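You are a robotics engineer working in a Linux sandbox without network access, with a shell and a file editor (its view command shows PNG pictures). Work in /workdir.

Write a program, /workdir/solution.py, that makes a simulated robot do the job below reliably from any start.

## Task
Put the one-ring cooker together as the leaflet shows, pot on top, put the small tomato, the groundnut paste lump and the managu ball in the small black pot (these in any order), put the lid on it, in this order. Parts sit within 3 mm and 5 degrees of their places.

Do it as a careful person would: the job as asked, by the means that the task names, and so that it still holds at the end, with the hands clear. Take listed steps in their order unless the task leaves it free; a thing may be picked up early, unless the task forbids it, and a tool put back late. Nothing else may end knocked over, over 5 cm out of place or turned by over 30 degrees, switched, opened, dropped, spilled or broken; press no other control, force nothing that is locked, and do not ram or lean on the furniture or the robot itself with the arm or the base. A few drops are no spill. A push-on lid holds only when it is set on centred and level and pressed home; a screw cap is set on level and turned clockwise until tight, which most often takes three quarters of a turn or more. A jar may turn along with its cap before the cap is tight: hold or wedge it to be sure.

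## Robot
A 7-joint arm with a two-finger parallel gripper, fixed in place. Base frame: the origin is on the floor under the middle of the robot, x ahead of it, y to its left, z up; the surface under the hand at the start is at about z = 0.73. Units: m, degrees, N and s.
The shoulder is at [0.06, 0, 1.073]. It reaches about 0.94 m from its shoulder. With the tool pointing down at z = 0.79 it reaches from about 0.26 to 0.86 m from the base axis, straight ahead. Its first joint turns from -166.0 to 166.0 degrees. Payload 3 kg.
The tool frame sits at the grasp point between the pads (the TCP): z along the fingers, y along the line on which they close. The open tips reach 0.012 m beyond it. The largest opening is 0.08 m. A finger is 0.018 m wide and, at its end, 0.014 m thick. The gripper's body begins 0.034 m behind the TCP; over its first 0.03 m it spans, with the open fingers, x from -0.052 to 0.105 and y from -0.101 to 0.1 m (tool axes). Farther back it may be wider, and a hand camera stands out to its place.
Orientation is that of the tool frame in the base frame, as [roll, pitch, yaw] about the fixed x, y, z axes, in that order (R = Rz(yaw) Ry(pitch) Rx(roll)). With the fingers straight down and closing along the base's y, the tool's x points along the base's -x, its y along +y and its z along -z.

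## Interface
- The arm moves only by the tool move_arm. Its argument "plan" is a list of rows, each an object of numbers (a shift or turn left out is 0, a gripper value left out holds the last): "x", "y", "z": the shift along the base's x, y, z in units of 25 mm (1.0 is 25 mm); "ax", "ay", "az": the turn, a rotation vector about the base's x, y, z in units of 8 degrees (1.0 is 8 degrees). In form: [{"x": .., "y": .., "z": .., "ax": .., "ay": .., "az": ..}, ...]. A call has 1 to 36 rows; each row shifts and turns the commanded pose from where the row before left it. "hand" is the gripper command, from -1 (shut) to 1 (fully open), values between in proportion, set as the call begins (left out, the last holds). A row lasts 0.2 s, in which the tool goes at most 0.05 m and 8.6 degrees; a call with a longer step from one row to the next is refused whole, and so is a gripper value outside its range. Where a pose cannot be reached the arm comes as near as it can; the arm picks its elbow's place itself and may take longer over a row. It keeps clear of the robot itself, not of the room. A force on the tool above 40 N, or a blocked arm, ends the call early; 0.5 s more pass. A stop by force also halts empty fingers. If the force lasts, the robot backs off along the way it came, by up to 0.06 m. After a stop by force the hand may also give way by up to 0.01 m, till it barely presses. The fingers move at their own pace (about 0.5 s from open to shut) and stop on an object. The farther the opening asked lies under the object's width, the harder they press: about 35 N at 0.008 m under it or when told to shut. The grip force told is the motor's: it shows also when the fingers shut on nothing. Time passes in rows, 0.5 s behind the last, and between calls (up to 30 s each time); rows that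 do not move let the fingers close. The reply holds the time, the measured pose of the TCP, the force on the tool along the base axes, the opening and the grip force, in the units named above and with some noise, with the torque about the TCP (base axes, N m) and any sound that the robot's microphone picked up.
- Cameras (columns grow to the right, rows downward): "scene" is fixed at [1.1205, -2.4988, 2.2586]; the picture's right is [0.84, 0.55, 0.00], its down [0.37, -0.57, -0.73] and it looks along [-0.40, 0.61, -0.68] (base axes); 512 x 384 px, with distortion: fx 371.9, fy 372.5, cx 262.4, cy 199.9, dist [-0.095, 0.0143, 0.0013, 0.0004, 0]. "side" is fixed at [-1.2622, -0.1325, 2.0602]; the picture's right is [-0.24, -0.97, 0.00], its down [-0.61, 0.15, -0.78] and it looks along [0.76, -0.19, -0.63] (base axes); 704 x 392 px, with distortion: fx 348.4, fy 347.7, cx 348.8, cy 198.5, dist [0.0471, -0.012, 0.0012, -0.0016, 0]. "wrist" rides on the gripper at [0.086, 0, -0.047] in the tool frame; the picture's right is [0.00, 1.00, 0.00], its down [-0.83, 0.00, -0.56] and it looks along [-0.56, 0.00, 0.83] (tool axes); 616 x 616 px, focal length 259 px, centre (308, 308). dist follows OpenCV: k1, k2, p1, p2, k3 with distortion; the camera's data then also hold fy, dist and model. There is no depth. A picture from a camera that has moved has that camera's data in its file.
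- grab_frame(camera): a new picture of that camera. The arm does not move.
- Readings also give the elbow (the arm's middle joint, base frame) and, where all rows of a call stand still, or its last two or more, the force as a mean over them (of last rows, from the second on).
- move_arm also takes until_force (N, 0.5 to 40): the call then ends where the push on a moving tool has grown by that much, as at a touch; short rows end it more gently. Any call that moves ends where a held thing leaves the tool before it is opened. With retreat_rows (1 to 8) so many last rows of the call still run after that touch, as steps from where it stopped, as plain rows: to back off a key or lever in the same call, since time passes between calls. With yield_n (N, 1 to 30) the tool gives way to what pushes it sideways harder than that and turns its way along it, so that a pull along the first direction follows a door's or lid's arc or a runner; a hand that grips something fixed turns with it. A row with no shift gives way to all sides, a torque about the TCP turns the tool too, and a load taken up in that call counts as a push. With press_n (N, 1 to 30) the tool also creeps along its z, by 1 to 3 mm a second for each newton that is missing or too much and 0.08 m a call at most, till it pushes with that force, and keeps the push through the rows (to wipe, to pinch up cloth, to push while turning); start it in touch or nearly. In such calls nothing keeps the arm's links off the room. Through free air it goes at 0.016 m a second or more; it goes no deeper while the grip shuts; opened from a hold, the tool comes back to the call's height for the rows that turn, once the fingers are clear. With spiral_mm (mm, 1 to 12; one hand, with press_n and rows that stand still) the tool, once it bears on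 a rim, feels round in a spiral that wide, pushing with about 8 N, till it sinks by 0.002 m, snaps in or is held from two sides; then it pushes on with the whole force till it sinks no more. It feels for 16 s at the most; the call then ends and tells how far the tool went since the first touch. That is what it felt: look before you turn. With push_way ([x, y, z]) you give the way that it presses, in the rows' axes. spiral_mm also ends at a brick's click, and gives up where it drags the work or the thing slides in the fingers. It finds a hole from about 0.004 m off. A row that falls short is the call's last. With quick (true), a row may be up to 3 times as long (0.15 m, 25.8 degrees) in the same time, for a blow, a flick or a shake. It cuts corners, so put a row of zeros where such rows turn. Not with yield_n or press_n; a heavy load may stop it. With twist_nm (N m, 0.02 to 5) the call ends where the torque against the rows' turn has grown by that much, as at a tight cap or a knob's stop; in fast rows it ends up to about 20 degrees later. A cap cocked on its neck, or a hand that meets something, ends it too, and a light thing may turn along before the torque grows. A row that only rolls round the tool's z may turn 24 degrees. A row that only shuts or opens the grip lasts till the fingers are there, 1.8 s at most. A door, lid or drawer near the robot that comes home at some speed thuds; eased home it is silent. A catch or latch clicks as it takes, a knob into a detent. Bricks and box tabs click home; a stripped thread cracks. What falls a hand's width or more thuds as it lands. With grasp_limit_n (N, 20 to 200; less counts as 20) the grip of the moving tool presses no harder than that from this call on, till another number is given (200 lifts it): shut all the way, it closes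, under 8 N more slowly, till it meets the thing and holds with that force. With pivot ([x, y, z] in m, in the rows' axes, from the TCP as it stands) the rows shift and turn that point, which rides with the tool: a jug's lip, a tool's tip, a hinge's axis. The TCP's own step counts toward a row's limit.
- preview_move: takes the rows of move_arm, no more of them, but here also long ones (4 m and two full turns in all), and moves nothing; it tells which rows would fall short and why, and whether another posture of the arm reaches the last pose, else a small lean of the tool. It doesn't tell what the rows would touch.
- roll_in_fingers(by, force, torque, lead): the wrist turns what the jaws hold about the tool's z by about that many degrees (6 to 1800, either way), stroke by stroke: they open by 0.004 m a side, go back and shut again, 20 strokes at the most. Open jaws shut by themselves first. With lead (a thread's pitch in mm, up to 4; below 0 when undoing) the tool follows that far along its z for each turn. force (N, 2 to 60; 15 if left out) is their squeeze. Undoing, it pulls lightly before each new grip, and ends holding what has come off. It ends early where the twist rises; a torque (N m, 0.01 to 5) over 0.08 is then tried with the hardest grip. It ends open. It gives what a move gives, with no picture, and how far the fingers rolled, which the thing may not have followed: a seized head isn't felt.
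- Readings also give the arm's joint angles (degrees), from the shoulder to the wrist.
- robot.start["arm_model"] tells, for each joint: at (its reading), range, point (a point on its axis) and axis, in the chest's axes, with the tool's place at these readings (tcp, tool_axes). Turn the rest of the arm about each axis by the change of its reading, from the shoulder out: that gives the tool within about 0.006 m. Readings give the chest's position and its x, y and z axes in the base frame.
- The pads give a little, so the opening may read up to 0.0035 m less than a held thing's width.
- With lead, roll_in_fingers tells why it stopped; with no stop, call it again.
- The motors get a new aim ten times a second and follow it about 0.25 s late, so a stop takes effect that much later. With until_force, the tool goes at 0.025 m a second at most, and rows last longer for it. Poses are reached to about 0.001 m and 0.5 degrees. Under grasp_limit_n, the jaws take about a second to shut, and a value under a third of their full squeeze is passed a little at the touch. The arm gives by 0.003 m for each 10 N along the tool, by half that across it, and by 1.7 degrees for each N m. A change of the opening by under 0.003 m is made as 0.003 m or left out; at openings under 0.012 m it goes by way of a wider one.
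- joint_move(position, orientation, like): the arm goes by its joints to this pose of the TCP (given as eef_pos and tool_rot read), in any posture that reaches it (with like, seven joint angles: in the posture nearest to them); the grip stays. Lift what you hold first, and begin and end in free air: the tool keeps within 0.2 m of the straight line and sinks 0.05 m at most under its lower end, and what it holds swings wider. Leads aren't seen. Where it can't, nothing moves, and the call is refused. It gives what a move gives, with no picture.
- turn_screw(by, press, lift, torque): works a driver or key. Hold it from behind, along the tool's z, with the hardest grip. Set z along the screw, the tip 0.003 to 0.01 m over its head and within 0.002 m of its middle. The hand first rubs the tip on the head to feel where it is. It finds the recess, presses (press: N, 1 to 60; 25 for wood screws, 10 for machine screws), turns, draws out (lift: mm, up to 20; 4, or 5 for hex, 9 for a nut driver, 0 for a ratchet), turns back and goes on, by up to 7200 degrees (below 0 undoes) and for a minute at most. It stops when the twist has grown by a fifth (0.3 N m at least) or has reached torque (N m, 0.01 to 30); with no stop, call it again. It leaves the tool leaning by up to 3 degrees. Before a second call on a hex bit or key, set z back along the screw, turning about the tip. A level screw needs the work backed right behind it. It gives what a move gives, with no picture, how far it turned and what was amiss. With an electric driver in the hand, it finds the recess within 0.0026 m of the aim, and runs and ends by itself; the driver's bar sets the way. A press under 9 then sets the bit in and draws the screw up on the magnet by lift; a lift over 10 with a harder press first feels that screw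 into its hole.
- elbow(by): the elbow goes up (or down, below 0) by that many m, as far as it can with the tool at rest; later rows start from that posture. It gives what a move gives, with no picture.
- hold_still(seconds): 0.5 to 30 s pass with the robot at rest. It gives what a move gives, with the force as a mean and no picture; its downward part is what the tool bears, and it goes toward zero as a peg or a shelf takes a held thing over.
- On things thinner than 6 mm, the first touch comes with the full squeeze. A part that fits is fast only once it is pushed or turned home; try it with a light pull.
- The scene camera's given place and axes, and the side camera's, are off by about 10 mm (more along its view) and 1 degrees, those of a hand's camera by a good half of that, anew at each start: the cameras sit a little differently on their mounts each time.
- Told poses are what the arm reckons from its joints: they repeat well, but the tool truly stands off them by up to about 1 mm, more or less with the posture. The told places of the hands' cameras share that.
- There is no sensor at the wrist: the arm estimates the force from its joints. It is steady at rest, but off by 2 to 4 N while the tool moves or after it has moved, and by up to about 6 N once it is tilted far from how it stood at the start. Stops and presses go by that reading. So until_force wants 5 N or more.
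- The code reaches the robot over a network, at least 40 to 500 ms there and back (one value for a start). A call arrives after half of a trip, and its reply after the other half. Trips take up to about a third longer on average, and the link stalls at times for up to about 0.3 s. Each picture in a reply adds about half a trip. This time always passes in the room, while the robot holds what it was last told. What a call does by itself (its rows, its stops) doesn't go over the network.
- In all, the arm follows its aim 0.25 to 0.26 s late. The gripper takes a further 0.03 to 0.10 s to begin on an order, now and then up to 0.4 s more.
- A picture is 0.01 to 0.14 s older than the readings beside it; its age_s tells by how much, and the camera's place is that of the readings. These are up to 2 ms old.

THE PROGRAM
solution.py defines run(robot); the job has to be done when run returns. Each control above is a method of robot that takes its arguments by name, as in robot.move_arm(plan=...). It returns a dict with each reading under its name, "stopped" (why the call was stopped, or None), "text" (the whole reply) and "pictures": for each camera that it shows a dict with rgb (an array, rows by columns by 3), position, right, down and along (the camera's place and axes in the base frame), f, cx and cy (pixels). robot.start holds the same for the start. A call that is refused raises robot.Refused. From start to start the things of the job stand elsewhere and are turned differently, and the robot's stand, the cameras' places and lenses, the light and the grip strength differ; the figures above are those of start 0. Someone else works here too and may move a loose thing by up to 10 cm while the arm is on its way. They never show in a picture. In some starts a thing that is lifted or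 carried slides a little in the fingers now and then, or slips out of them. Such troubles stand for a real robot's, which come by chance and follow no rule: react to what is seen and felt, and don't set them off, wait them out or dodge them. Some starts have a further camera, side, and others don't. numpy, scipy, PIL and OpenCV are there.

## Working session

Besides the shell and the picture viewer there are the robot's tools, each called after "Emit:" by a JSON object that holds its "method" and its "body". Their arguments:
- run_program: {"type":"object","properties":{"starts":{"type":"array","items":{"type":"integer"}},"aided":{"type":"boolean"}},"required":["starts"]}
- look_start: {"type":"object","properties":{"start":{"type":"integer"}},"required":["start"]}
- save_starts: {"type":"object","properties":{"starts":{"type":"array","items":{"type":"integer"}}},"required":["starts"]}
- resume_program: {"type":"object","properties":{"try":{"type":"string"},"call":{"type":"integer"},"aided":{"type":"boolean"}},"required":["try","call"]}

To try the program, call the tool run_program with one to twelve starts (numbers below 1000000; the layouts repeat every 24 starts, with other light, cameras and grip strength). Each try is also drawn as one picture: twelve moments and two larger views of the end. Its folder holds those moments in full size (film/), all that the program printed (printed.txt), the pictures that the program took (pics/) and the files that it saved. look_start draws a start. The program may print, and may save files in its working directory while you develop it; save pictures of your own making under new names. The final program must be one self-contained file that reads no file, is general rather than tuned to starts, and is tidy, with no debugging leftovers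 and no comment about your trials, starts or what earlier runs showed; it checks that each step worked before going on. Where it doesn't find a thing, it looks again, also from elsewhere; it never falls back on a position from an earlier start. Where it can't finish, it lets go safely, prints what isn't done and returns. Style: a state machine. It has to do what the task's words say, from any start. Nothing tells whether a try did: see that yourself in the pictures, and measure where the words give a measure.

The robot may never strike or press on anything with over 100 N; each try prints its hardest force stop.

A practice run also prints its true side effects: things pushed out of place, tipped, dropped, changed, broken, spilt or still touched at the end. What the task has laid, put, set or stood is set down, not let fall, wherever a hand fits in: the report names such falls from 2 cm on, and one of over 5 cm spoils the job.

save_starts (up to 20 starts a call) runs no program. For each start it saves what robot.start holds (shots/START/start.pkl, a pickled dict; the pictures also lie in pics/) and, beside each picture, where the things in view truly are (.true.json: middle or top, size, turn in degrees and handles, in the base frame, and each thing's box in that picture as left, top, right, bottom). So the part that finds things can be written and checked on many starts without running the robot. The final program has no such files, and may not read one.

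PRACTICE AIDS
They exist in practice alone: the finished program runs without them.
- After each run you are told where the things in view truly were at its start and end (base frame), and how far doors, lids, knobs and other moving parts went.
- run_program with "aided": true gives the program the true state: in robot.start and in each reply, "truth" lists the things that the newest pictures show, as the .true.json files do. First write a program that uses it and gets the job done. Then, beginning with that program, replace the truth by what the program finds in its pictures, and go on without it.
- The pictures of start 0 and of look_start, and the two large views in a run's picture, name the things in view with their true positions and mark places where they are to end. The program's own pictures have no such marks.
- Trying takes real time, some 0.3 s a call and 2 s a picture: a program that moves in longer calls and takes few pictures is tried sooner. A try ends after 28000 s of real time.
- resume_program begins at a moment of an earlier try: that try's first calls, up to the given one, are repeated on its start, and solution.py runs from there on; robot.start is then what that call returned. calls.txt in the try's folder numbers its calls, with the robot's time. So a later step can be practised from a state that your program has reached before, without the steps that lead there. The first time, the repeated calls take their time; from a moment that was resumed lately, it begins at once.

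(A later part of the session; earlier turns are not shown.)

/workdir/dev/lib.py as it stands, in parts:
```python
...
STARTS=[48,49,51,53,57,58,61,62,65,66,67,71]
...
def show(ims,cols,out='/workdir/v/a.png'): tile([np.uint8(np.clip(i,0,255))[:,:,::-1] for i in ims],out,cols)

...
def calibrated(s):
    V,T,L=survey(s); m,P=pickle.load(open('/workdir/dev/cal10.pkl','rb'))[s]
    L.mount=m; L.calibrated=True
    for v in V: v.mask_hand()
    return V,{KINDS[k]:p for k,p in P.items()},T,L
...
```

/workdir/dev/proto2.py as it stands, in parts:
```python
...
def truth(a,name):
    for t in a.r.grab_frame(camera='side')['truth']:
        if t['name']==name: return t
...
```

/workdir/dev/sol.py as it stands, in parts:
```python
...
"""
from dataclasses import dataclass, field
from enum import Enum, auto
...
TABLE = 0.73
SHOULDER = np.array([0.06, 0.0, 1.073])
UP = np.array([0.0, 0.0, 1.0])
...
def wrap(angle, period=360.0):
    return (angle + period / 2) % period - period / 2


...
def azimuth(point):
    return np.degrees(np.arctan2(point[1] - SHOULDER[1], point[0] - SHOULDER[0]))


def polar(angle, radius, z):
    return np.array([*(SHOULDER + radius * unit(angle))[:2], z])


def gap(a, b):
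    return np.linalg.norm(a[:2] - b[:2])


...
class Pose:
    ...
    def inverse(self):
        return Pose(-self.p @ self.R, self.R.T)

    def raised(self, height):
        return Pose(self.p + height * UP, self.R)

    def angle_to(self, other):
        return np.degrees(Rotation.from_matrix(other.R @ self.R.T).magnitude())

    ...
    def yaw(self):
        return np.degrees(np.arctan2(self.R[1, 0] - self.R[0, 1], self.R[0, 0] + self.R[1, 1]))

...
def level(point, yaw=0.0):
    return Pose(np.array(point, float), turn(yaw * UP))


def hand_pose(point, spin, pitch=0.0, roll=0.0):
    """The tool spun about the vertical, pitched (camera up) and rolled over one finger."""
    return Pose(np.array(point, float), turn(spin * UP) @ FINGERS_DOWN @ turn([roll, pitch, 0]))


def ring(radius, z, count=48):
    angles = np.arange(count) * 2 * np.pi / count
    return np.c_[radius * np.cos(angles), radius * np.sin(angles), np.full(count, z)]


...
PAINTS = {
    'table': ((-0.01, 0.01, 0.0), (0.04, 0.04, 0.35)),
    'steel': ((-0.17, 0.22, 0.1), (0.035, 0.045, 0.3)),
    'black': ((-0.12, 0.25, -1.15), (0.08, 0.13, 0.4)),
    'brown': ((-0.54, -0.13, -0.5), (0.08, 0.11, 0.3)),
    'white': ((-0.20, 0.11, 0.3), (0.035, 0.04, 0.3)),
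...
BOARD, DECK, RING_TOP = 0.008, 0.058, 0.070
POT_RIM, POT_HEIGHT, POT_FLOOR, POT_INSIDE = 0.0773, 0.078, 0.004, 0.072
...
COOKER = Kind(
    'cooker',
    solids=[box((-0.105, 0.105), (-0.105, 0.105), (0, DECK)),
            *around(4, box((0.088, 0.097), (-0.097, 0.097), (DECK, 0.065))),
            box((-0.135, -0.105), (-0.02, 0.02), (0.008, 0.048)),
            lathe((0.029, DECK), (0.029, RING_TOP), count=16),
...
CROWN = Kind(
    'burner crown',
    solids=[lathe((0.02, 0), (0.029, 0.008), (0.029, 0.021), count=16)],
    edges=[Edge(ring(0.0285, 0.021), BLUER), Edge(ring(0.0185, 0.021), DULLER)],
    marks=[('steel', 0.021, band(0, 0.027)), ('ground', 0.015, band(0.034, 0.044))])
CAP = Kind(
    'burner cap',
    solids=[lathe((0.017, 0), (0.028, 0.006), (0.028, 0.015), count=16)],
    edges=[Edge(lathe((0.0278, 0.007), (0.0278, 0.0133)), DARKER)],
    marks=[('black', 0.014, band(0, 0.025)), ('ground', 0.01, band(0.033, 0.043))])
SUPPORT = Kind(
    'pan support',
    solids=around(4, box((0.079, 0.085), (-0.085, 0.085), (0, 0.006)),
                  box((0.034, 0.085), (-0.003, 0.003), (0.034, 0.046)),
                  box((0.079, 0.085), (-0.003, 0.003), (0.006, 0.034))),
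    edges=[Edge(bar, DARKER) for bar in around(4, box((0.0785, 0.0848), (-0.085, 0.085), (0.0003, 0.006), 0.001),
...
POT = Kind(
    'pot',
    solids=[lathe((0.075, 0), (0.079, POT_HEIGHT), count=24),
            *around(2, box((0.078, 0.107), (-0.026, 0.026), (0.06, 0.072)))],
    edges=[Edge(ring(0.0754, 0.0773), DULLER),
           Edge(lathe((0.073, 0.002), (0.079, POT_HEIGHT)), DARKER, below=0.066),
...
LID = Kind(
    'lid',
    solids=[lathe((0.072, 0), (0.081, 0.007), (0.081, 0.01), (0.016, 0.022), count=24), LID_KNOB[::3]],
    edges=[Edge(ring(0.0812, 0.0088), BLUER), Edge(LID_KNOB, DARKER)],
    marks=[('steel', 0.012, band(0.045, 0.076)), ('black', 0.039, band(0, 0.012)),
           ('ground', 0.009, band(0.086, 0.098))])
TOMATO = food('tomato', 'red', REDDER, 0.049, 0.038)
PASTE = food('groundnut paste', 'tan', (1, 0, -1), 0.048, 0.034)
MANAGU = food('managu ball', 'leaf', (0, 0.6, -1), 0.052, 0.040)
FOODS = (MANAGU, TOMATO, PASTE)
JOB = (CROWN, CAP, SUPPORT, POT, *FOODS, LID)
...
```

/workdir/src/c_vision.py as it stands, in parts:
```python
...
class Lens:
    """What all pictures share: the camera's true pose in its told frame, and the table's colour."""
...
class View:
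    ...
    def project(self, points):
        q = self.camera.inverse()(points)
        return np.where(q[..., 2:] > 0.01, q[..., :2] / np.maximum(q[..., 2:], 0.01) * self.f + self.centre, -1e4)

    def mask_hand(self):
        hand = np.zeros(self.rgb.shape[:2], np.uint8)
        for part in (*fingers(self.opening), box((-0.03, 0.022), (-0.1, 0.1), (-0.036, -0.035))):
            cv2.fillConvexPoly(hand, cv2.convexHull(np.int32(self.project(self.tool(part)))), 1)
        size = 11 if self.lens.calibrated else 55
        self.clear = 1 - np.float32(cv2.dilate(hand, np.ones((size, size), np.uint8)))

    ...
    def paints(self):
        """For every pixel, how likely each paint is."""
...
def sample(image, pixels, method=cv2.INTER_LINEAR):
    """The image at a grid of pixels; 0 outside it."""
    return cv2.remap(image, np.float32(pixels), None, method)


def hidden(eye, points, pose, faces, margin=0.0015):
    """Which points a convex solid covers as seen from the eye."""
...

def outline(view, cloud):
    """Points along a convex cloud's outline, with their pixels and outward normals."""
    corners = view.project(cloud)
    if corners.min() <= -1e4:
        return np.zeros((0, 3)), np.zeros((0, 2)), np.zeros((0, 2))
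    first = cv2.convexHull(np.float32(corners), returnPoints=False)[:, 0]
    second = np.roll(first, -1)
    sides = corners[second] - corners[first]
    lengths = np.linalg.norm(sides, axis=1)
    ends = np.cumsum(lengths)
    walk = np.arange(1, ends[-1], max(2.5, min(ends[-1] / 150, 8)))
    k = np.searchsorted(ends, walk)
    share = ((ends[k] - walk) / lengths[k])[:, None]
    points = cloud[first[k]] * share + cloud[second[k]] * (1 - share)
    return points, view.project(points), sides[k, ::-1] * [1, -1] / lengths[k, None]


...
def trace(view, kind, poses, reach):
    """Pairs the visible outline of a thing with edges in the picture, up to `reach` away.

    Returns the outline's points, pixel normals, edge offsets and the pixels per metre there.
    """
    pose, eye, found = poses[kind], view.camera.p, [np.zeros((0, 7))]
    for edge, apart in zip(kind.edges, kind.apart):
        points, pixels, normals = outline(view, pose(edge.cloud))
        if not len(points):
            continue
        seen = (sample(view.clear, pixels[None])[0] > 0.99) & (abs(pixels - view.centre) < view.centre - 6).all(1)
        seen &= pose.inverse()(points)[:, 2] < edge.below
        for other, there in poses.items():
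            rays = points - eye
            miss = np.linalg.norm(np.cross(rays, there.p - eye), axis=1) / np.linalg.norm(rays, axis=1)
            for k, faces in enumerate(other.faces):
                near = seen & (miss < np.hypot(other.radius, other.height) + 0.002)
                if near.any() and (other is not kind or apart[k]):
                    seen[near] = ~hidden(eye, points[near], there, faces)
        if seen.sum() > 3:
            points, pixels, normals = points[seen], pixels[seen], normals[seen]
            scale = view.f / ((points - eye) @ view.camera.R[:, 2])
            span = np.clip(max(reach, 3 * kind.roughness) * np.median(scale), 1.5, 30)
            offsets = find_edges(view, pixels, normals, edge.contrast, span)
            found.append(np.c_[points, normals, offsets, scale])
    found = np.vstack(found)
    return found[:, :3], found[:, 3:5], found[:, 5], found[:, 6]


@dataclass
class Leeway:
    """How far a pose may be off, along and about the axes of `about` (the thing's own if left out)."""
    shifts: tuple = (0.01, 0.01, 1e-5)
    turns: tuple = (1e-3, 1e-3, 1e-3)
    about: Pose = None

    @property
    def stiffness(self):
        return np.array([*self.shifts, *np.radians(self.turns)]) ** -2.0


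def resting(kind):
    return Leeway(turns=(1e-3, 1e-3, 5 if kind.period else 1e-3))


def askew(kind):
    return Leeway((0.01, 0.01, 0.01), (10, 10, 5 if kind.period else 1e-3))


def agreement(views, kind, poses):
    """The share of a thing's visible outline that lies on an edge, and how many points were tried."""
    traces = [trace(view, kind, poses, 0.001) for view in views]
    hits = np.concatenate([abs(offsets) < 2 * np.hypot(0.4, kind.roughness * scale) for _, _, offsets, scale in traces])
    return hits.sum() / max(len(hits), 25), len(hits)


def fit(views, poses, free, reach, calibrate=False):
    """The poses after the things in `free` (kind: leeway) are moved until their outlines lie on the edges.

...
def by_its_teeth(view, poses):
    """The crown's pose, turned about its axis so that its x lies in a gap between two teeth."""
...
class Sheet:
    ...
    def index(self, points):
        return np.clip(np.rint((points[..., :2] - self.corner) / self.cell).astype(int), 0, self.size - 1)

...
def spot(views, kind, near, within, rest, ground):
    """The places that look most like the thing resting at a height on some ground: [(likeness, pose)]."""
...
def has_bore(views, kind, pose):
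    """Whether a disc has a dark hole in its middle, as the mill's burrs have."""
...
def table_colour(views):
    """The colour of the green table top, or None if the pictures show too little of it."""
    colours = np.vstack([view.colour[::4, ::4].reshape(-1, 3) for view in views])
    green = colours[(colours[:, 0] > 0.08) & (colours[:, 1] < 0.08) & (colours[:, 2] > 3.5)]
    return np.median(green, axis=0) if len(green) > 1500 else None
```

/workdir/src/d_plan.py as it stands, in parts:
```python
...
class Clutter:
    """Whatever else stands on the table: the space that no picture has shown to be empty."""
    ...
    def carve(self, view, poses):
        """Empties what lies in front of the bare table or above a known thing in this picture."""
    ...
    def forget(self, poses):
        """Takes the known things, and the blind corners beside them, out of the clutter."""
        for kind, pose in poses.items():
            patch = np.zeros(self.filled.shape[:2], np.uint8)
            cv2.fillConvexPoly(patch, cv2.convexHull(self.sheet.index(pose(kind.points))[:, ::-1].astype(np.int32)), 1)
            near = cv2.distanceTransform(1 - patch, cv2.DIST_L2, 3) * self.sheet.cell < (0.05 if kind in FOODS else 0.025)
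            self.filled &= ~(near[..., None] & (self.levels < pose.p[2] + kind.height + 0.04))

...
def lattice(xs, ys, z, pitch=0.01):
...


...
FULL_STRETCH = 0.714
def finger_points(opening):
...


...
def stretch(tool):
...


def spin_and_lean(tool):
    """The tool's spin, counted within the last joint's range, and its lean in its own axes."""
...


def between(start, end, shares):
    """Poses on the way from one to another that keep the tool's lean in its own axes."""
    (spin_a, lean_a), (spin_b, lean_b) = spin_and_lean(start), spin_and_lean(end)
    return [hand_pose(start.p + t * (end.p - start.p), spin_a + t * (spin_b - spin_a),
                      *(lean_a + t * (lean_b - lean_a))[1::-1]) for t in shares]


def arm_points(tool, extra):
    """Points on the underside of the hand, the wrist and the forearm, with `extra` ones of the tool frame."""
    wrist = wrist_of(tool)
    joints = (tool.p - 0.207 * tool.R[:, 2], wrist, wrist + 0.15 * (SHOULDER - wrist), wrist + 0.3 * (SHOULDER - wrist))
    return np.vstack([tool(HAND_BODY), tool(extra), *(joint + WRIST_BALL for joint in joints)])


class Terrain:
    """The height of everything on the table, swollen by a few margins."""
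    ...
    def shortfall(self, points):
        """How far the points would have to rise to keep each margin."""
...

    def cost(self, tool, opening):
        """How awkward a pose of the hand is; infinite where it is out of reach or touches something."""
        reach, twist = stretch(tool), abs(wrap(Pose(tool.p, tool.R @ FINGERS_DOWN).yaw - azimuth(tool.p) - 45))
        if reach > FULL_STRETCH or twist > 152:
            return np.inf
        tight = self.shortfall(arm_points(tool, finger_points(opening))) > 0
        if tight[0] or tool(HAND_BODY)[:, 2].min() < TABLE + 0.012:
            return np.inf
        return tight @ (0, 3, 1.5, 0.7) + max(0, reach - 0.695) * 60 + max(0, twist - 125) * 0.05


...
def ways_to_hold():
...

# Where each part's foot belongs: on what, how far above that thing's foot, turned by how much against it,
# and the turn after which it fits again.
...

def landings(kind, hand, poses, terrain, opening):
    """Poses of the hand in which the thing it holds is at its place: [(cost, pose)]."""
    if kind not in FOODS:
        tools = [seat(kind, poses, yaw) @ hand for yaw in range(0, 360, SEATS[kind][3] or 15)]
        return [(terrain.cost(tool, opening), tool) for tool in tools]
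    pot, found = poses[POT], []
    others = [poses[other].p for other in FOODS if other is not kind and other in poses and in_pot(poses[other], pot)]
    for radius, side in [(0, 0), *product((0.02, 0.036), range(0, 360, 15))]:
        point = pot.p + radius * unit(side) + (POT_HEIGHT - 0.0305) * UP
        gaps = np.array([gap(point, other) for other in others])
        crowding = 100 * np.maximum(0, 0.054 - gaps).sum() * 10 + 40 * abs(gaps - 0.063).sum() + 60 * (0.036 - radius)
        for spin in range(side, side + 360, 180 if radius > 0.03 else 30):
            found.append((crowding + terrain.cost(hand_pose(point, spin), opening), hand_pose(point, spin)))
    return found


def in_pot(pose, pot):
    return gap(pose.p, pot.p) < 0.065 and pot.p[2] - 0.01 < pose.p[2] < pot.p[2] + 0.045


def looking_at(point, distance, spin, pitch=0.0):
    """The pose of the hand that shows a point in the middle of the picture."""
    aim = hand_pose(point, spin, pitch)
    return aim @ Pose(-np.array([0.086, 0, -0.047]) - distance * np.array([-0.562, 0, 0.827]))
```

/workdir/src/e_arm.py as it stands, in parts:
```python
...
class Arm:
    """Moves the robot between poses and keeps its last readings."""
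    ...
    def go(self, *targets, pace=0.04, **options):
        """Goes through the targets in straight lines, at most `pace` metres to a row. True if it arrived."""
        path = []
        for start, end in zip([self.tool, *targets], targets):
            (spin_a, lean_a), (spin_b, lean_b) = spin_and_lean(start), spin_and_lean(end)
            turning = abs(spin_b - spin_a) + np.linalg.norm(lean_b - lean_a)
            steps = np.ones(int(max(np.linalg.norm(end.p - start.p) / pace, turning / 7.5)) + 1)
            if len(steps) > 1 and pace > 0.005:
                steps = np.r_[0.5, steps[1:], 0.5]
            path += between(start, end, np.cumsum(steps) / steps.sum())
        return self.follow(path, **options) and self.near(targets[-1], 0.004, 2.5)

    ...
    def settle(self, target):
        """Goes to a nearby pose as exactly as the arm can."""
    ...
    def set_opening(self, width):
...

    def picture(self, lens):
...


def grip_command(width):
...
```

```bash
cd /workdir && python3 - <<'EOF'
s=open('src/d_plan.py').read()
a=s.index('def between('); b=s.index('def arm_points')
s=s[:a]+'''def course(tool):
    """A pose as azimuth, radius, height, spin, pitch and roll: what changes evenly on a move."""
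    spin, (roll, pitch, _) = spin_and_lean(tool)
    return np.array([azimuth(tool.p), gap(tool.p, SHOULDER), tool.p[2], spin, pitch, roll])


def between(start, end, shares):
    """Poses on the way from one to another, on an arc round the shoulder and drawn in where out of reach."""
    a, b, path = course(start), course(end), []
    for share in shares:
        heading, radius, z, *angles = a + share * (b - a)
        excess = stretch(hand_pose(polar(heading, radius, z), *angles)) - FULL_STRETCH - 0.003
        path.append(hand_pose(polar(heading, radius - 1.1 * max(0, excess), z), *angles))
    return path


'''+s[b:]
a=s.index("# Where each part's foot"); b=s.index('def landings')
s=s[:a]+'''@dataclass
class Seat:
    """Where a part belongs: centred on its parents, so high above the first one's foot and so turned against it."""
    parents: tuple
    height: float
    yaw: float = 0
    period: float = 0


SEATS = {CROWN: Seat((COOKER,), 0.062, 0, 15), CAP: Seat((CROWN,), 0.014), SUPPORT: Seat((COOKER,), DECK, 0, 90),
         POT: Seat((COOKER, SUPPORT), 0.104, 90, 180), LID: Seat((POT,), 0.072)}
HELD_WIDTH = {CROWN: 0.057, CAP: 0.0545, SUPPORT: 0.0055, POT: 0.005, LID: 0.031}
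FOOD_SQUEEZE = {TOMATO: 2.0, MANAGU: 2.0, PASTE: 1.3}


def seat(kind, poses, yaw):
    """The pose in which a part belongs that is nearest to the given yaw."""
    place = SEATS[kind]
    base, middle = poses[place.parents[0]], np.mean([poses[parent].p for parent in place.parents], axis=0)
    if place.period:
        yaw += wrap(base.yaw + place.yaw - yaw, place.period)
    return level([*middle[:2], base.p[2] + place.height], yaw)


def release_opening(kind):
    return 2 * kind.radius + 0.005 if kind in FOODS else HELD_WIDTH[kind] + 0.015


'''+s[b:]
s=s.replace("def landings(kind, hand, poses, terrain, opening):","def landings(kind, hand, poses, terrain):")
s=s.replace('''at its place: [(cost, pose)]."""
''','''at its place: [(cost, pose)]."""
    opening = release_opening(kind)
''')
s=s.replace("SEATS[kind][3] or 15","SEATS[kind].period or 15")
s=s.replace("100 * np.maximum(0, 0.054 - gaps).sum() * 10","1000 * np.maximum(0, 0.054 - gaps).sum()")
s=s.replace("reach, twist = stretch(tool), abs(","reach = max(stretch(tool), stretch(tool.raised(0.08)))\n        twist = abs(")
open('src/d_plan.py','w').write(s)
s=open('src/e_arm.py').read()
a=s.index("            (spin_a, lean_a), (spin_b"); b=s.index("            if len(steps) > 1")
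s=s[:a]+'''            a, b = course(start), course(end)
            length = np.linalg.norm((b - a)[:3] * [np.radians(max(a[1], b[1])), 1, 1])
            turning = abs(b[3] - a[3]) + np.linalg.norm((b - a)[4:])
            steps = np.ones(int(max(length / pace, turning / 7.5)) + 1)
'''+s[b:]
s=s.replace("Goes through the targets in straight lines, at","Goes through the targets, at")
open('src/e_arm.py','w').write(s)
s=open('src/c_vision.py').read()
s=s.replace('''                    seen[near] = ~hidden(eye, points[near], there, faces)
''','''                    inside = other is POT and kind in FOODS and in_pot(pose, there)
                    seen[near] = through_mouth(eye, points[near], there) if inside else ~hidden(eye, points[near], there, faces)
''')
s=s.replace('''def outline(view''','''def through_mouth(eye, points, pot):
    """Which points inside the pot show through its mouth."""
    start, ends = pot.inverse()(eye), pot.inverse()(points)
    crossing = start + (ends - start) * (POT_HEIGHT - start[2]) / (ends[:, 2:] - start[2])
    return np.hypot(*crossing[:, :2].T) < POT_INSIDE


def in_pot(pose, pot):
    return gap(pose.p, pot.p) < 0.065 and pot.p[2] - 0.01 < pose.p[2] < pot.p[2] + 0.045


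def outline(view''')
open('src/c_vision.py','w').write(s)
s=open('src/d_plan.py').read()
a=s.index('def in_pot'); b=s.index('def looking_at'); s=s[:a]+s[b:]
open('src/d_plan.py','w').write(s)
s=open('src/a_geometry.py').read()
s=s.replace("from dataclasses","from collections import Counter\nfrom dataclasses")
open('src/a_geometry.py','w').write(s)
EOF
cat > src/f_job.py <<'EOF'

# ------------------------------------------------------------------ the job

class State(Enum):
    FIND_COOKER = auto()
    SURVEY = auto()
    CHOOSE = auto()
    SEARCH = auto()
    APPROACH = auto()
    GRASP = auto()
    CARRY = auto()
    SET_DOWN = auto()
    VERIFY = auto()
    RECOVER = auto()
    FINISH = auto()
    END = auto()


HIGH = TABLE + 0.39
BARE = ('table', 'leaf')
VISITS = {State.FIND_COOKER: 2, State.SEARCH: 6, State.APPROACH: 12, State.CARRY: 9, State.VERIFY: 5}


class Job:
    """The state machine. Each state is a method of the same name that returns the next state."""

    def __init__(self, robot):
        self.arm, self.lens = Arm(robot), Lens()
        self.ways = ways_to_hold()
        self.poses, self.clutter = {}, None
        self.done, self.visits = [], Counter()
        self.kind = None    # the thing being worked on
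        self.way = None     # how it is to be held
        self.grip = None    # its pose in the tool frame while it is held
        self.origin = None  # the hand's pose where it was taken
        self.failed = []    # poses of the hand that the arm did not get to

    def run(self):
        state = State.FIND_COOKER
        while state is not State.END:
            self.visits[state, self.kind] += 1
            if self.visits[state, self.kind] > VISITS.get(state, np.inf):
                state = State.FINISH
            try:
                state = getattr(self, state.name.lower())()
            except self.arm.robot.Refused as refusal:
                print(f'Refused: {refusal}')
                state = State.END if state is State.FINISH else State.FINISH
        missing = [kind.name for kind in JOB if kind not in self.done]
        print('Not in place: ' + ', '.join(missing) if missing else 'The cooker is built, the pot is filled and covered.')

    # -------------------------------------------------------------- states

    def find_cooker(self):
        self.arm.go(self.arm.tool.raised(max(0, HIGH - self.arm.tool.p[2])), hand=1.0)
        views = []
        for heading in (np.clip(azimuth(self.arm.tool.p), -60, 60), 0, -45, -80, 45, 80):
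            if not self.arm.go(hand_pose(polar(heading, 0.45, HIGH), heading)):
                break
            views.append(self.arm.picture(self.lens))
            self.lens.table = table_colour(views)
            if self.lens.table is None:
                continue
            for likeness, pose in spot(views[-1:], COOKER, polar(heading, 0.6, TABLE), 0.5, TABLE, BARE):
                facing_away = level(pose.p, azimuth(pose.p) + wrap(pose.yaw - azimuth(pose.p), 90))
                poses = fit(views[-1:], {COOKER: facing_away}, {COOKER: Leeway((0.02, 0.02, 0.01), (1e-3, 1e-3, 5))}, 0.015)
                if likeness > 0.25 and agreement(views[-1:], COOKER, poses)[0] > 0.75:
                    self.poses = {COOKER: level([*poses[COOKER].p[:2], TABLE], poses[COOKER].yaw)}
                    return State.SURVEY
        return State.FIND_COOKER

    def survey(self):
        """Looks over the table, calibrates the camera on the cooker and finds everything else."""
        views = self.overview()
        cooker = self.poses[COOKER].p
        for spin in (100, -80):
            if self.arm.go(looking_at(cooker + DECK * UP, 0.25, azimuth(cooker) + spin)):
                views.append(self.arm.picture(self.lens))
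        if len(views) < 5:
            return State.FINISH
        self.lens.table = table_colour(views)
        self.poses = fit(views, self.poses, {COOKER: resting(COOKER)}, 0.015, calibrate=True)
        if agreement(views, COOKER, self.poses)[0] < 0.7:
            self.lens.mount = Pose(np.zeros(3))
            return State.FIND_COOKER
        self.lens.calibrated = True
        for view in views:
            view.mask_hand()
        for kind in JOB:
            self.locate(views[:6], kind, self.workplace(), 0.55, anywhere=False)
        rigid = {kind: resting(kind) for kind in self.poses if kind not in FOODS}
        self.poses = fit(views, self.poses, rigid, 0.002, calibrate=True)
        self.clutter = Clutter(self.workplace())
        for view in views:
            self.clutter.carve(view, self.poses)
        self.clutter.forget(self.poses)
        return State.CHOOSE

    def choose(self):
        self.kind, self.failed = next((kind for kind in JOB if kind not in self.done), None), []
        if self.kind is None:
            return State.FINISH
        return State.APPROACH if self.kind in self.poses else State.SEARCH

    def search(self):
        """Looks for the thing round the place where it was last, then all over the table."""
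        last = self.poses.pop(self.kind, None)
        if last is not None:
            ground = np.array([*last.p[:2], TABLE + 0.03])
            if self.locate(self.look_round(ground, 0.33, 3), self.kind, ground, 0.25):
                return State.APPROACH
        self.arm.go(self.arm.tool.raised(max(0, HIGH - self.arm.tool.p[2])))
        if self.locate(self.overview(), self.kind, self.workplace(), 0.6):
            return State.APPROACH
        return State.SEARCH

    def approach(self):
        """Comes down over the thing in two steps, and looks each time whether it is still there."""
        self.way = self.plan()
        if self.way is None:
            return State.SEARCH
        for height in (0.10, 0.04):
            before = self.poses[self.kind]
            above = (before @ self.way.hand).raised(height)
            if not self.travel(above, hand=grip_command(self.way.opening)):
                self.failed.append(above)
                return State.RECOVER
            if not self.track([self.look()], self.kind):
                return State.SEARCH
            if gap(before.p, self.poses[self.kind].p) > 0.005 or before.angle_to(self.poses[self.kind]) > 6:
                return State.APPROACH
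        return State.GRASP

    def grasp(self):
        hand = self.poses[self.kind] @ self.way.hand
        if not (self.arm.go(hand.raised(0.033), hand, pace=0.004, until_force=8) and self.arm.settle(hand)):
            self.failed.append(hand)
            return State.RECOVER
        if not (self.close_gently() if self.kind in FOODS else self.close_firmly()):
            self.arm.set_opening(self.way.opening)
            self.arm.go(self.arm.tool.raised(0.05))
            return State.SEARCH
        self.grip, self.origin = self.way.hand.inverse(), self.arm.tool
        return State.CARRY

    def carry(self):
        if not self.arm.go(self.arm.tool.raised(0.02), pace=0.005):
            return State.RECOVER
        cost, landing = self.best_landing(self.grip.inverse(), self.terrain(self.kind), self.arm.tool)
        if cost == np.inf:
            return State.FINISH
        if not self.travel(landing.raised(0.05), pace=0.025):
            self.failed.append(landing)
            return State.RECOVER
        return State.SET_DOWN

    def set_down(self):
        """Lines the held thing up over its place by sight, lowers it until it is there and lets go."""
        if not (self.lower_food() if self.kind in FOODS else self.lower_part()):
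            return State.RECOVER
        self.poses[self.kind], self.grip = self.arm.tool @ self.grip, None
        self.arm.set_opening(max(self.arm.opening + 0.007, release_opening(self.kind)))
        self.arm.go(self.arm.tool.raised(0.03), pace=0.005)
        self.arm.go(self.arm.tool.raised(0.06))
        return State.VERIFY

    def verify(self):
        """Measures where the thing has come to rest; what is not in its place is taken again."""
        kind = self.kind
        if kind in FOODS:
            views = self.look_round(self.poses[POT].p + 0.03 * UP, 0.26, 1, pitches=(30, 22))
            self.measure(views, (COOKER, POT))
            for each in [other for other in FOODS if other in self.done] + [kind]:
                inside = self.locate(views, each, self.poses[POT].p, 0.06) and in_pot(self.poses[each], self.poses[POT])
            if not inside:
                return State.SEARCH
            if not self.seated(POT, 0.0028):
                self.done.remove(POT)
        else:
            views = self.look_round(self.poses[kind].p + kind.height / 2 * UP, 0.13 + kind.radius, 2)
            self.measure(views, SEATS[kind].parents)
            if not self.track(views, kind, askew(kind)):
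                return State.SEARCH
            if not self.seated(kind, 0.0018 if self.visits[State.VERIFY, kind] < 3 else 0.0027):
                return State.APPROACH
            self.poses[kind] = level([*self.poses[kind].p[:2], seat(kind, self.poses, 0).p[2]], self.poses[kind].yaw)
        self.done.append(kind)
        return State.CHOOSE

    def recover(self):
        """After a move that failed: backs off, and finds out whether the thing is still in the hand."""
        was_held = self.grip is not None
        if was_held:
            self.poses[self.kind] = self.arm.tool @ self.grip
        self.arm.go(self.arm.tool.raised(0.04), pace=0.015)
        if not was_held:
            return State.APPROACH
        if self.still_held(self.look()):
            return State.CARRY
        self.grip, self.failed = None, []
        self.arm.set_opening(0.08)
        return State.SEARCH

    def finish(self):
        """Puts back what is still held and takes the hand clear."""
        if self.grip is not None:
            if self.travel(self.origin.raised(0.02), pace=0.025):
                self.arm.go(self.origin.raised(-0.002), pace=0.001, until_force=5)
            else:
                self.arm.go(self.arm.tool.raised(TABLE - self.arm.tool.p[2]), pace=0.002, until_force=5)
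            self.grip = None
            self.arm.set_opening(release_opening(self.kind))
        self.arm.go(self.arm.tool.raised(max(0, HIGH - 0.07 - self.arm.tool.p[2])))
        heading = azimuth(self.arm.tool.p)
        self.arm.go(hand_pose(polar(heading, 0.45, HIGH), heading + 45))
        return State.END

    # -------------------------------------------------------------- looking

    def workplace(self):
        return self.poses[COOKER]([-0.1, 0, 0])

    def overview(self):
        """Pictures of the table from the robot's side and from above its far part."""
        heading, radius = azimuth(self.poses[COOKER].p), gap(self.poses[COOKER].p, SHOULDER)
        near = [hand_pose(polar(heading + off, 0.45, HIGH), heading + off) for off in (-33, 0, 33)]
        far = [hand_pose(polar(heading + off, min(radius + 0.04, 0.82), HIGH - 0.06), heading + off + 180, 30)
               for off in (23, 0, -23)]
        return [self.arm.picture(self.lens) for pose in near + far if self.arm.go(pose)]

    def look(self):
        """Takes a picture, and notes from it what is free and whether anything has been moved."""
        view = self.arm.picture(self.lens)
        if self.grip is not None:
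            self.poses[self.kind] = self.arm.tool @ self.grip
        for kind in [kind for kind in self.poses if kind is not self.kind and kind not in self.done]:
            share, tried = agreement([view], kind, self.poses)
            if tried > 50 and share < 0.2:
                self.locate([view], kind, self.poses[kind].p, 0.13, anywhere=False)
        self.clutter.carve(view, self.poses)
        return view

    def look_round(self, point, distance, count, pitches=(0, 15, 30)):
        """Pictures of a point from so many different sides."""
        terrain, views, spins = self.terrain(), [], []
        options = [(spin, looking_at(point, distance + farther, spin, pitch), 30 * farther + 0.02 * abs(pitch - pitches[0]))
                   for spin, pitch, farther in product(azimuth(point) + np.arange(-90, 181, 15), pitches, (0, 0.05, 0.1))]
        options = [(spin, pose, cost + terrain.cost(pose.raised(-0.02), 0.08)) for spin, pose, cost in options
                   if stretch(pose) < FULL_STRETCH]
        for _ in range(count):
            now = course(self.arm.tool)[3]
            rated = [(cost + 0.005 * abs(spin - now), spin, pose) for spin, pose, cost in options
                     if cost < np.inf and all(abs(spin - other) > 70 for other in spins)]
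            if rated:
                _, spin, pose = min(rated, key=lambda option: option[0])
                spins.append(spin)
                if self.travel(pose):
                    views.append(self.look())
        return views or [self.look()]

    def rests(self, kind, anywhere):
        """What the thing may lie on: (height, colours round it, the thing that bounds the place)."""
        rests = [(TABLE + BOARD, ('white', 'table'), None)] if kind in FOODS else []
        if kind not in FOODS or anywhere:
            rests.append((TABLE, BARE, None))
        if anywhere:
            rests.append((TABLE + DECK, ('brown', 'red', 'black', 'table'), COOKER))
            if kind in FOODS and POT in self.poses:
                rests.append((self.poses[POT].p[2] + POT_FLOOR, tuple(set(PAINTS) - {kind.marks[0][0]}), POT))
            if kind in SEATS and all(parent in self.poses for parent in SEATS[kind].parents):
                rests.append((seat(kind, self.poses, 0).p[2], ('brown', 'red', 'black', 'table'), COOKER))
        return rests

    def locate(self, views, kind, near, within, anywhere=True):
        """Finds the thing within a distance of a point. True if it was found."""
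        found = []
        for height, ground, holder in self.rests(kind, anywhere) if views else []:
            for likeness, pose in spot(views, kind, near, within, height, ground):
                if likeness < (0.3 if kind in FOODS else 0.1):
                    continue
                if holder and gap(pose.p, self.poses[holder].p) > holder.radius:
                    continue
                for leeway, trust in [(resting(kind), 1)] + [(askew(kind), 0.8)] * (anywhere and len(views) > 1):
                    poses = fit(views, self.poses | {kind: pose}, {kind: leeway}, 0.006)
                    share = agreement(views, kind, poses)[0]
                    if share > enough(kind) and not (kind in (CROWN, CAP) and has_bore(views, kind, poses[kind])):
                        found.append((share * trust * np.sqrt(likeness), poses[kind]))
        if found:
            self.shift(kind, max(found, key=lambda option: option[0])[1])
            if self.clutter:
                self.clutter.forget({kind: self.poses[kind]})
        return bool(found)

    def shift(self, kind, pose):
        """Notes a thing's new pose; what stands on the cooker goes with it."""
        if kind is COOKER:
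            pose = level(pose.p, self.poses[COOKER].yaw + wrap(pose.yaw - self.poses[COOKER].yaw, 90))
            for part in self.done:
                self.poses[part] = pose @ self.poses[COOKER].inverse() @ self.poses[part]
        self.poses[kind] = pose

    def track(self, views, kind, leeway=None):
        """Measures a thing that should be about where it was, or else looks close by. True if it was seen."""
        poses = fit(views, self.poses, {kind: leeway or resting(kind)}, 0.006)
        if agreement(views, kind, poses)[0] > enough(kind):
            self.shift(kind, poses[kind])
            return True
        return self.locate(views, kind, self.poses[kind].p, 0.13, anywhere=len(views) > 1)

    def measure(self, views, kinds):
        """Makes the poses of things that stand still more exact, as far as they show."""
        for kind in kinds:
            leeway = Leeway((0.001, 0.001, 1e-5), (1e-3, 1e-3, 1 if kind.period else 1e-3))
            poses = fit(views, self.poses, {kind: leeway}, 0.003)
            share, tried = agreement(views, kind, poses)
            if share > enough(kind) and tried > 30:
                self.shift(kind, poses[kind])

    def seated(self, kind, tolerance):
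        pose = self.poses[kind]
        place = seat(kind, self.poses, pose.yaw)
        twist = abs(wrap(pose.yaw - place.yaw)) if kind.period else 0
        return gap(pose.p, place.p) < tolerance and abs(pose.p[2] - place.p[2]) < 0.0025 and max(pose.tilt, twist) < 3.5

    def still_held(self, view):
        """Whether the thing is in the hand; if so, its pose there is measured."""
        kind = self.kind
        if kind not in FOODS and self.arm.opening < 0.5 * HELD_WIDTH[kind]:
            return False
        turns = (5, 5, 6) if kind is POT else (2, 6, 2)
        leeway = Leeway((0.004, 0.0007, 0.004), (1e-3,) * 3 if kind in FOODS else turns, about=view.tool)
        poses = self.poses
        for reach in (0.01, 0.003):
            poses = fit([view], poses, {kind: leeway}, reach)
        if kind in FOODS:
            middle = view.project(poses[kind](ring(0.01, 0.7 * kind.height)))
            if sample(view.paints[kind.marks[0][0]], middle[None]).mean() < 0.25 and self.arm.squeeze < 0.5:
                return False
        if agreement([view], kind, poses)[0] > enough(kind) - 0.15:
            self.poses[kind] = by_its_teeth(view, poses) if kind is CROWN else poses[kind]
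            self.grip = view.tool.inverse() @ self.poses[kind]
        return True

    # -------------------------------------------------------------- planning and moving

    def terrain(self, without=None):
        return Terrain(self.clutter, {kind: pose for kind, pose in self.poses.items() if kind is not without})

    def shunned(self, tool):
        """A cost for poses like those that the arm did not get to."""
        return 4 * sum(gap(tool.p, other.p) < 0.03 and tool.angle_to(other) < 20 for other in self.failed)

    def best_landing(self, hand, terrain, start):
        spin = course(start)[3]
        rated = [(cost + self.shunned(tool) + 0.004 * abs(course(tool)[3] - spin), tool)
                 for cost, tool in landings(self.kind, hand, self.poses, terrain) if cost < np.inf]
        return min(rated, key=lambda option: option[0], default=(np.inf, None))

    def plan(self):
        """The way to hold the thing that leaves most room, both where it lies and where it is to go."""
        terrain, pose = self.terrain(self.kind), self.poses[self.kind]
        rated = [(way.cost + terrain.cost(pose @ way.hand, way.opening) + self.shunned(pose @ way.hand), way)
                 for way in self.ways[self.kind]]
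        lowest, best = np.inf, None
        for cost, way in sorted(rated, key=lambda option: option[0])[:1 if self.kind in FOODS else 120]:
            if cost >= lowest:
                break
            cost += self.best_landing(way.hand, terrain, pose @ way.hand)[0]
            if cost < lowest:
                lowest, best = cost, way
        return best

    def travel(self, target, pace=0.04, **options):
        """Goes to a pose: up, across over everything on the way, and down."""
        start, held = self.arm.tool, self.grip is not None
        if gap(start.p, target.p) < 0.006 and start.angle_to(target) < 7:
            return self.arm.go(target, pace=min(pace, 0.02), **options)
        terrain = self.terrain(self.kind if held else None)
        extra = np.vstack([finger_points(self.arm.opening), finger_points(0.08), *[self.grip(underside(self.kind))] * held]
                          if held else [finger_points(0.03), finger_points(0.08)])
        height = max(pose.p[2] + terrain.shortfall(arm_points(pose, extra))[-1]
                     for pose in between(start, target, np.linspace(0, 1, 40)))
        stops = [pose.raised(height - pose.p[2]) for pose in (start, target) if height > pose.p[2]]
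        return self.arm.go(*stops, target, pace=pace, **options)

    def close_firmly(self):
        self.arm.set_opening(0)
        return abs(self.arm.opening - HELD_WIDTH[self.kind]) < 0.003

    def close_gently(self):
        """Narrows the grip in small steps, each from a wider opening, until the food is just held."""
        width = 2 * self.kind.radius
        for opening in np.arange(width + 0.003, 0.68 * width, -0.0013):
            self.arm.set_opening(opening)
            if self.arm.squeeze > FOOD_SQUEEZE[self.kind]:
                return True
            self.arm.set_opening(opening + 0.004)
        return False

    def lower_part(self):
        kind = self.kind
        for height in (0.016, 0.011):
            view = self.look()
            if not self.still_held(view):
                return False
            self.measure([view], SEATS[kind].parents)
            hand = seat(kind, self.poses, (view.tool @ self.grip).yaw) @ self.grip.inverse()
            if not self.arm.settle(hand.raised(height)):
                return False
        self.arm.go(self.arm.tool.raised(-0.015), pace=0.001, until_force=5)
        if self.arm.tool.p[2] - hand.p[2] < 0.002 and self.arm.opening > 0.5 * HELD_WIDTH[kind]:
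            return True
        return self.still_held(self.look()) and self.poses[kind].p[2] - seat(kind, self.poses, 0).p[2] < 0.002

    def lower_food(self):
        view = self.look()
        if not self.still_held(view):
            return False
        self.measure([view], (COOKER, POT))
        hand = Pose(np.array([*self.arm.tool.p[:2], self.poses[POT].p[2] + POT_HEIGHT - 0.032]), self.arm.tool.R)
        self.arm.go(hand.raised(0.012), pace=0.01)
        self.arm.go(hand, pace=0.0015, until_force=5)
        return self.arm.tool.p[2] - hand.p[2] < 0.008


def enough(kind):
    """The share of a thing's outline that has to be seen for it to count as found."""
    return 0.45 if kind in FOODS else 0.6


def underside(kind):
    return np.vstack([kind.points, lattice((-1, 1), (-1, 1), 0, 0.25) * kind.radius * 0.7])


def run(robot):
    Job(robot).run()
EOF
cat > dev/harness.py <<'EOF'


# ================================================================== development harness
import sys, pickle, time, traceback
_NAMES={'one-ring cooker':COOKER,'burner crown':CROWN,'little burner cap':CAP,'square pan support':SUPPORT,'small black pot':POT,'steel pot lid':LID,'small tomato':TOMATO,'groundnut paste lump':PASTE,'managu ball':MANAGU}
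class _Spy:
    def __init__(s,robot):
        s.r=robot; s.start=robot.start; s.Refused=robot.Refused; s.n=0; s.rec=[]; s.truth={}; s.keep(robot.start,'start',{})
    def keep(s,r,name,kw):
        d={k:v for k,v in r.items() if k not in('pictures','arm_model')}
        d['pictures']={c:{k:v for k,v in p.items() if k!='rgb'} for c,p in (r.get('pictures') or {}).items()}
        s.rec.append((name,d))
        s.fresh=set()
        for t in (r.get('truth') or []) if d['pictures'] else []:
            if t['name'] in _NAMES and 'centre' in t: s.truth[_NAMES[t['name']]]=t; s.fresh.add(_NAMES[t['name']])
    def __getattr__(s,name):
        def call(**kw):
            r=getattr(s.r,name)(**kw); s.n+=1; s.keep(r,name,kw)
            if name=='grab_frame': print(f'  #{s.n} PIC')
            else:
                t=Pose(np.array(r['eef_pos']),Rotation.from_euler('xyz',r['tool_rot'],degrees=True).as_matrix()); c=course(t)
                print(f"  #{s.n} {r['time_s']}s n{len(kw.get('plan',[]))}",{k:round(v,3) for k,v in kw.items() if k!='plan' and np.isscalar(v)} or '',r['eef_pos'],f"s{c[3]-c[0]:.0f} p{c[4]:.1f} r{c[5]:.1f} w{r['opening']} g{r['finger_force']} F{r['force']} J{np.round(r['joint angles']).astype(int).tolist()}",('STOP '+r['stopped'][:110]) if r['stopped'] else '', r.get('sound') or r.get('sounds') or '')
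            return r
        return call
def _p(p): return f"{np.round(p.p,4).tolist()} y{p.yaw:.1f} t{p.tilt:.1f}"
def _err(job,k):
    t=job.arm.robot.truth.get(k)
    if t is None or k not in job.poses or k not in job.arm.robot.fresh: return ''
    p=job.poses[k]; c=p([-0.002 if k is COOKER else 0,0,k.height/2 if k is not COOKER else 0.039])
    return f"err{np.round((c-t['centre'])*1000,1).tolist()} dy{wrap(p.yaw-t['yaw'],k.period or 15):.1f} tt{t['tilt']}"
def _wrap(name,after):
    f=getattr(Job,name)
    def g(self,*a,**kw):
        t=time.process_time(); r=f(self,*a,**kw); after(self,a,r,time.process_time()-t); return r
    setattr(Job,name,g)
def _state(name):
    def after(j,a,r,t):
        print(f"== {name} {j.kind.name if j.kind else ''} -> {r.name} cpu{t:.1f}")
        if name=='survey':
            print('mount',np.round(j.lens.mount.p*1000,2),np.round(Rotation.from_matrix(j.lens.mount.R).as_rotvec(degrees=True),2))
            j.arm.robot.fresh=set(j.arm.robot.truth)
            for k,p in j.poses.items(): print('   ',k.name,_p(p),_err(j,k))
    _wrap(name,after)
for _s in State:
    if _s is not State.END: _state(_s.name.lower())
_wrap('track',lambda j,a,r,t:print('   track',a[1].name,r,_p(j.poses[a[1]]),np.round(agreement(a[0],a[1],j.poses),2),_err(j,a[1])))
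_wrap('locate',lambda j,a,r,t:print('   locate',a[1].name,r,*((_p(j.poses[a[1]]),np.round(agreement(a[0],a[1],j.poses),2),_err(j,a[1])) if r else ())))
_wrap('measure',lambda j,a,r,t:[print('   measure',k.name,_p(j.poses[k]),np.round(agreement(a[0],k,j.poses),2),_err(j,k)) for k in a[1]])
_wrap('still_held',lambda j,a,r,t:print('   held',r,_p(j.poses[j.kind]),'slid',np.round((j.grip.p-j.way.hand.inverse().p)*1000,1),np.round(agreement([a[0]],j.kind,j.poses),2),_err(j,j.kind)))
_wrap('seated',lambda j,a,r,t:print('   seated',a[0].name,r,np.round((j.poses[a[0]].p-seat(a[0],j.poses,0).p)*1000,1),_p(j.poses[a[0]])))
_wrap('plan',lambda j,a,r,t:print('   plan',r and (np.round(course(j.poses[j.kind]@r.hand),3).tolist(),round(j.terrain(j.kind).cost(j.poses[j.kind]@r.hand,r.opening),2)),f'cpu{t:.1f}'))
def run(robot):
    out=sys.stdout; sys.stdout=open('log.txt','w',buffering=1); spy=_Spy(robot); job=Job(spy)
    try: job.run()
    except Exception: traceback.print_exc(file=sys.stdout); print('CRASH',file=out)
    pickle.dump(spy.rec,open('rec.pkl','wb')); sys.stdout=out
    print('done',len(job.done),'calls',spy.n,{f'{s.name}:{k.name if k else ""}':n for (s,k),n in job.visits.items() if n>1 and s in VISITS or s in(State.SEARCH,State.RECOVER)})
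EOF
cat > dev/build.py <<'EOF'
import sys,glob
src=''.join(open(f).read() for f in sorted(glob.glob('/workdir/src/?_*.py')))
open('/workdir/dev/sol.py','w').write(src)
open('/workdir/solution.py','w').write(src+('' if 'final' in sys.argv else open('/workdir/dev/harness.py').read()))
EOF
cat > dev/t_plan.py <<'EOF'
from lib import *
import types
class Fake:
    Refused=RuntimeError
    start=dict(eef_pos=[.5,0,1.1],tool_rot=[180,0,180],opening=.08,finger_force=0)
ims=[]
for s in STARTS:
    V,P,T,L=calibrated(s); V=[v for v in V if v.tag in('near','far','close')]; L.table=table_colour(V)
    j=Job(Fake()); j.lens=L; j.poses=dict(P); j.clutter=Clutter(j.workplace()); t=time.time()
    for v in V: j.clutter.carve(v,P)
    j.clutter.forget(P); te=j.terrain(); t=time.time()-t
    h=np.clip((te.swollen[0]-TABLE)/0.3,0,1)**0.6; ims.append(cv2.applyColorMap(np.uint8(h*255),cv2.COLORMAP_TURBO)[::-1,::-1,::-1])
    o=[]
    for k in JOB:
        j.kind=k; t1=time.time(); w=j.plan()
        if w is None: o.append(k.name[-5:]+' NONE'); g=None
        else:
            g=j.poses[k]@w.hand; c=course(g); te=j.terrain(k); lc,land=j.best_landing(w.hand,te,g); l=course(land)
            o.append(f"{k.name[-5:]} s{c[3]-c[0]:.0f} p{c[4]:.0f} r{c[5]:.0f} c{te.cost(g,w.opening):.1f}>s{l[3]-l[0]:.0f} c{lc:.1f} ({time.time()-t1:.1f})")
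            j.poses[k]=land@w.hand.inverse() if k not in FOODS else level([*land.p[:2],j.poses[POT].p[2]+POT_FLOOR])
        if g is None and k not in FOODS: j.poses[k]=seat(k,j.poses,0)
    print(s,round(t,1),' | '.join(o))
show(ims,4)
EOF
cd dev && python3 t_plan.py
```

```text
48 1.2 crown NONE | r cap NONE | pport s70 p0 r0 c0.7>s95 c2.2 (0.0) | pot s164 p-0 r0 c0.0>s136 c0.0 (0.0) |  ball s47 p0 r0 c0.0>s49 c5.2 (0.3) | omato s164 p-0 r0 c0.0>s104 c5.4 (0.2) | paste s80 p0 r-0 c0.0>s-12 c6.6 (0.2) | lid s37 p-8 r0 c0.7>s17 c0.0 (0.1)
49 1.1 crown NONE | r cap s-74 p0 r3 c0.7>s-9 c5.4 (0.8) | pport NONE | pot NONE |  ball NONE | omato NONE | paste NONE | lid NONE
51 1.1 crown NONE | r cap s25 p8 r-0 c0.7>s42 c5.2 (0.7) | pport NONE | pot NONE |  ball NONE | omato NONE | paste NONE | lid NONE
53 1.1 crown s-85 p15 r0 c5.5>s-48 c5.3 (0.3) | r cap NONE | pport s76 p0 r0 c0.0>s95 c2.2 (0.1) | pot NONE |  ball s-3 p-0 r-0 c0.0>s-14 c5.2 (0.3) | omato s107 p-0 r0 c0.0>s109 c5.2 (0.3) | paste s-2 p-0 r-0 c0.0>s45 c5.5 (0.2) | lid s173 p43 r0 c5.3>s151 c0.0 (0.1)
57 1.1 crown NONE | r cap s-12 p-8 r-3 c2.2>s32 c5.3 (0.3) | pport NONE | pot NONE |  ball NONE | omato NONE | paste NONE | lid NONE
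58 1.1 crown NONE | r cap NONE | pport NONE | pot NONE |  ball NONE | omato NONE | paste NONE | lid NONE
61 1.1 crown NONE | r cap NONE | pport s27 p0 r0 c2.2>s164 c2.6 (0.1) | pot NONE |  ball NONE | omato NONE | paste NONE | lid s51 p8 r0 c2.2>s-10 c0.2 (0.1)
62 1.1 crown NONE | r cap NONE | pport NONE | pot NONE |  ball NONE | omato NONE | paste NONE | lid NONE
65 1.1 crown NONE | r cap s-7 p-8 r0 c5.2>s48 c5.4 (0.2) | pport NONE | pot NONE |  ball NONE | omato NONE | paste NONE | lid NONE
66 1.1 crown s-90 p-8 r-0 c1.2>s20 c2.6 (0.4) | r cap NONE | pport s116 p0 r-0 c0.7>s103 c2.3 (0.1) | pot NONE |  ball s-23 p0 r0 c0.0>s-37 c5.2 (0.3) | omato s-5 p0 r-0 c0.0>s87 c5.6 (0.3) | paste NONE | lid NONE
67 1.1 crown s112 p29 r0 c0.7>s167 c2.4 (0.3) | r cap NONE | pport s66 p0 r-0 c0.0>s95 c2.2 (0.0) | pot s48 p0 r-0 c0.0>s136 c0.4 (0.0) |  ball s78 p-0 r0 c0.0>s74 c5.2 (0.3) | omato s-72 p0 r-0 c0.0>s-56 c5.5 (0.3) | paste s69 p-0 r-0 c0.0>s18 c5.7 (0.3) | lid s193 p43 r-0 c1.8>s167 c0.0 (0.1)
71 1.2 crown s168 p22 r0 c0.7>s182 c2.9 (0.6) | r cap NONE | pport s81 p-0 r-0 c2.2>s96 c2.2 (0.0) | pot NONE |  ball s-74 p0 r0 c0.0>s-60 c5.2 (0.3) | omato s7 p0 r-0 c0.0>s64 c5.4 (0.3) | paste s-74 p-0 r0 c0.0>s2 c6.6 (0.3) | lid s146 p43 r-0 c2.2>s127 c0.0 (0.1)
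```

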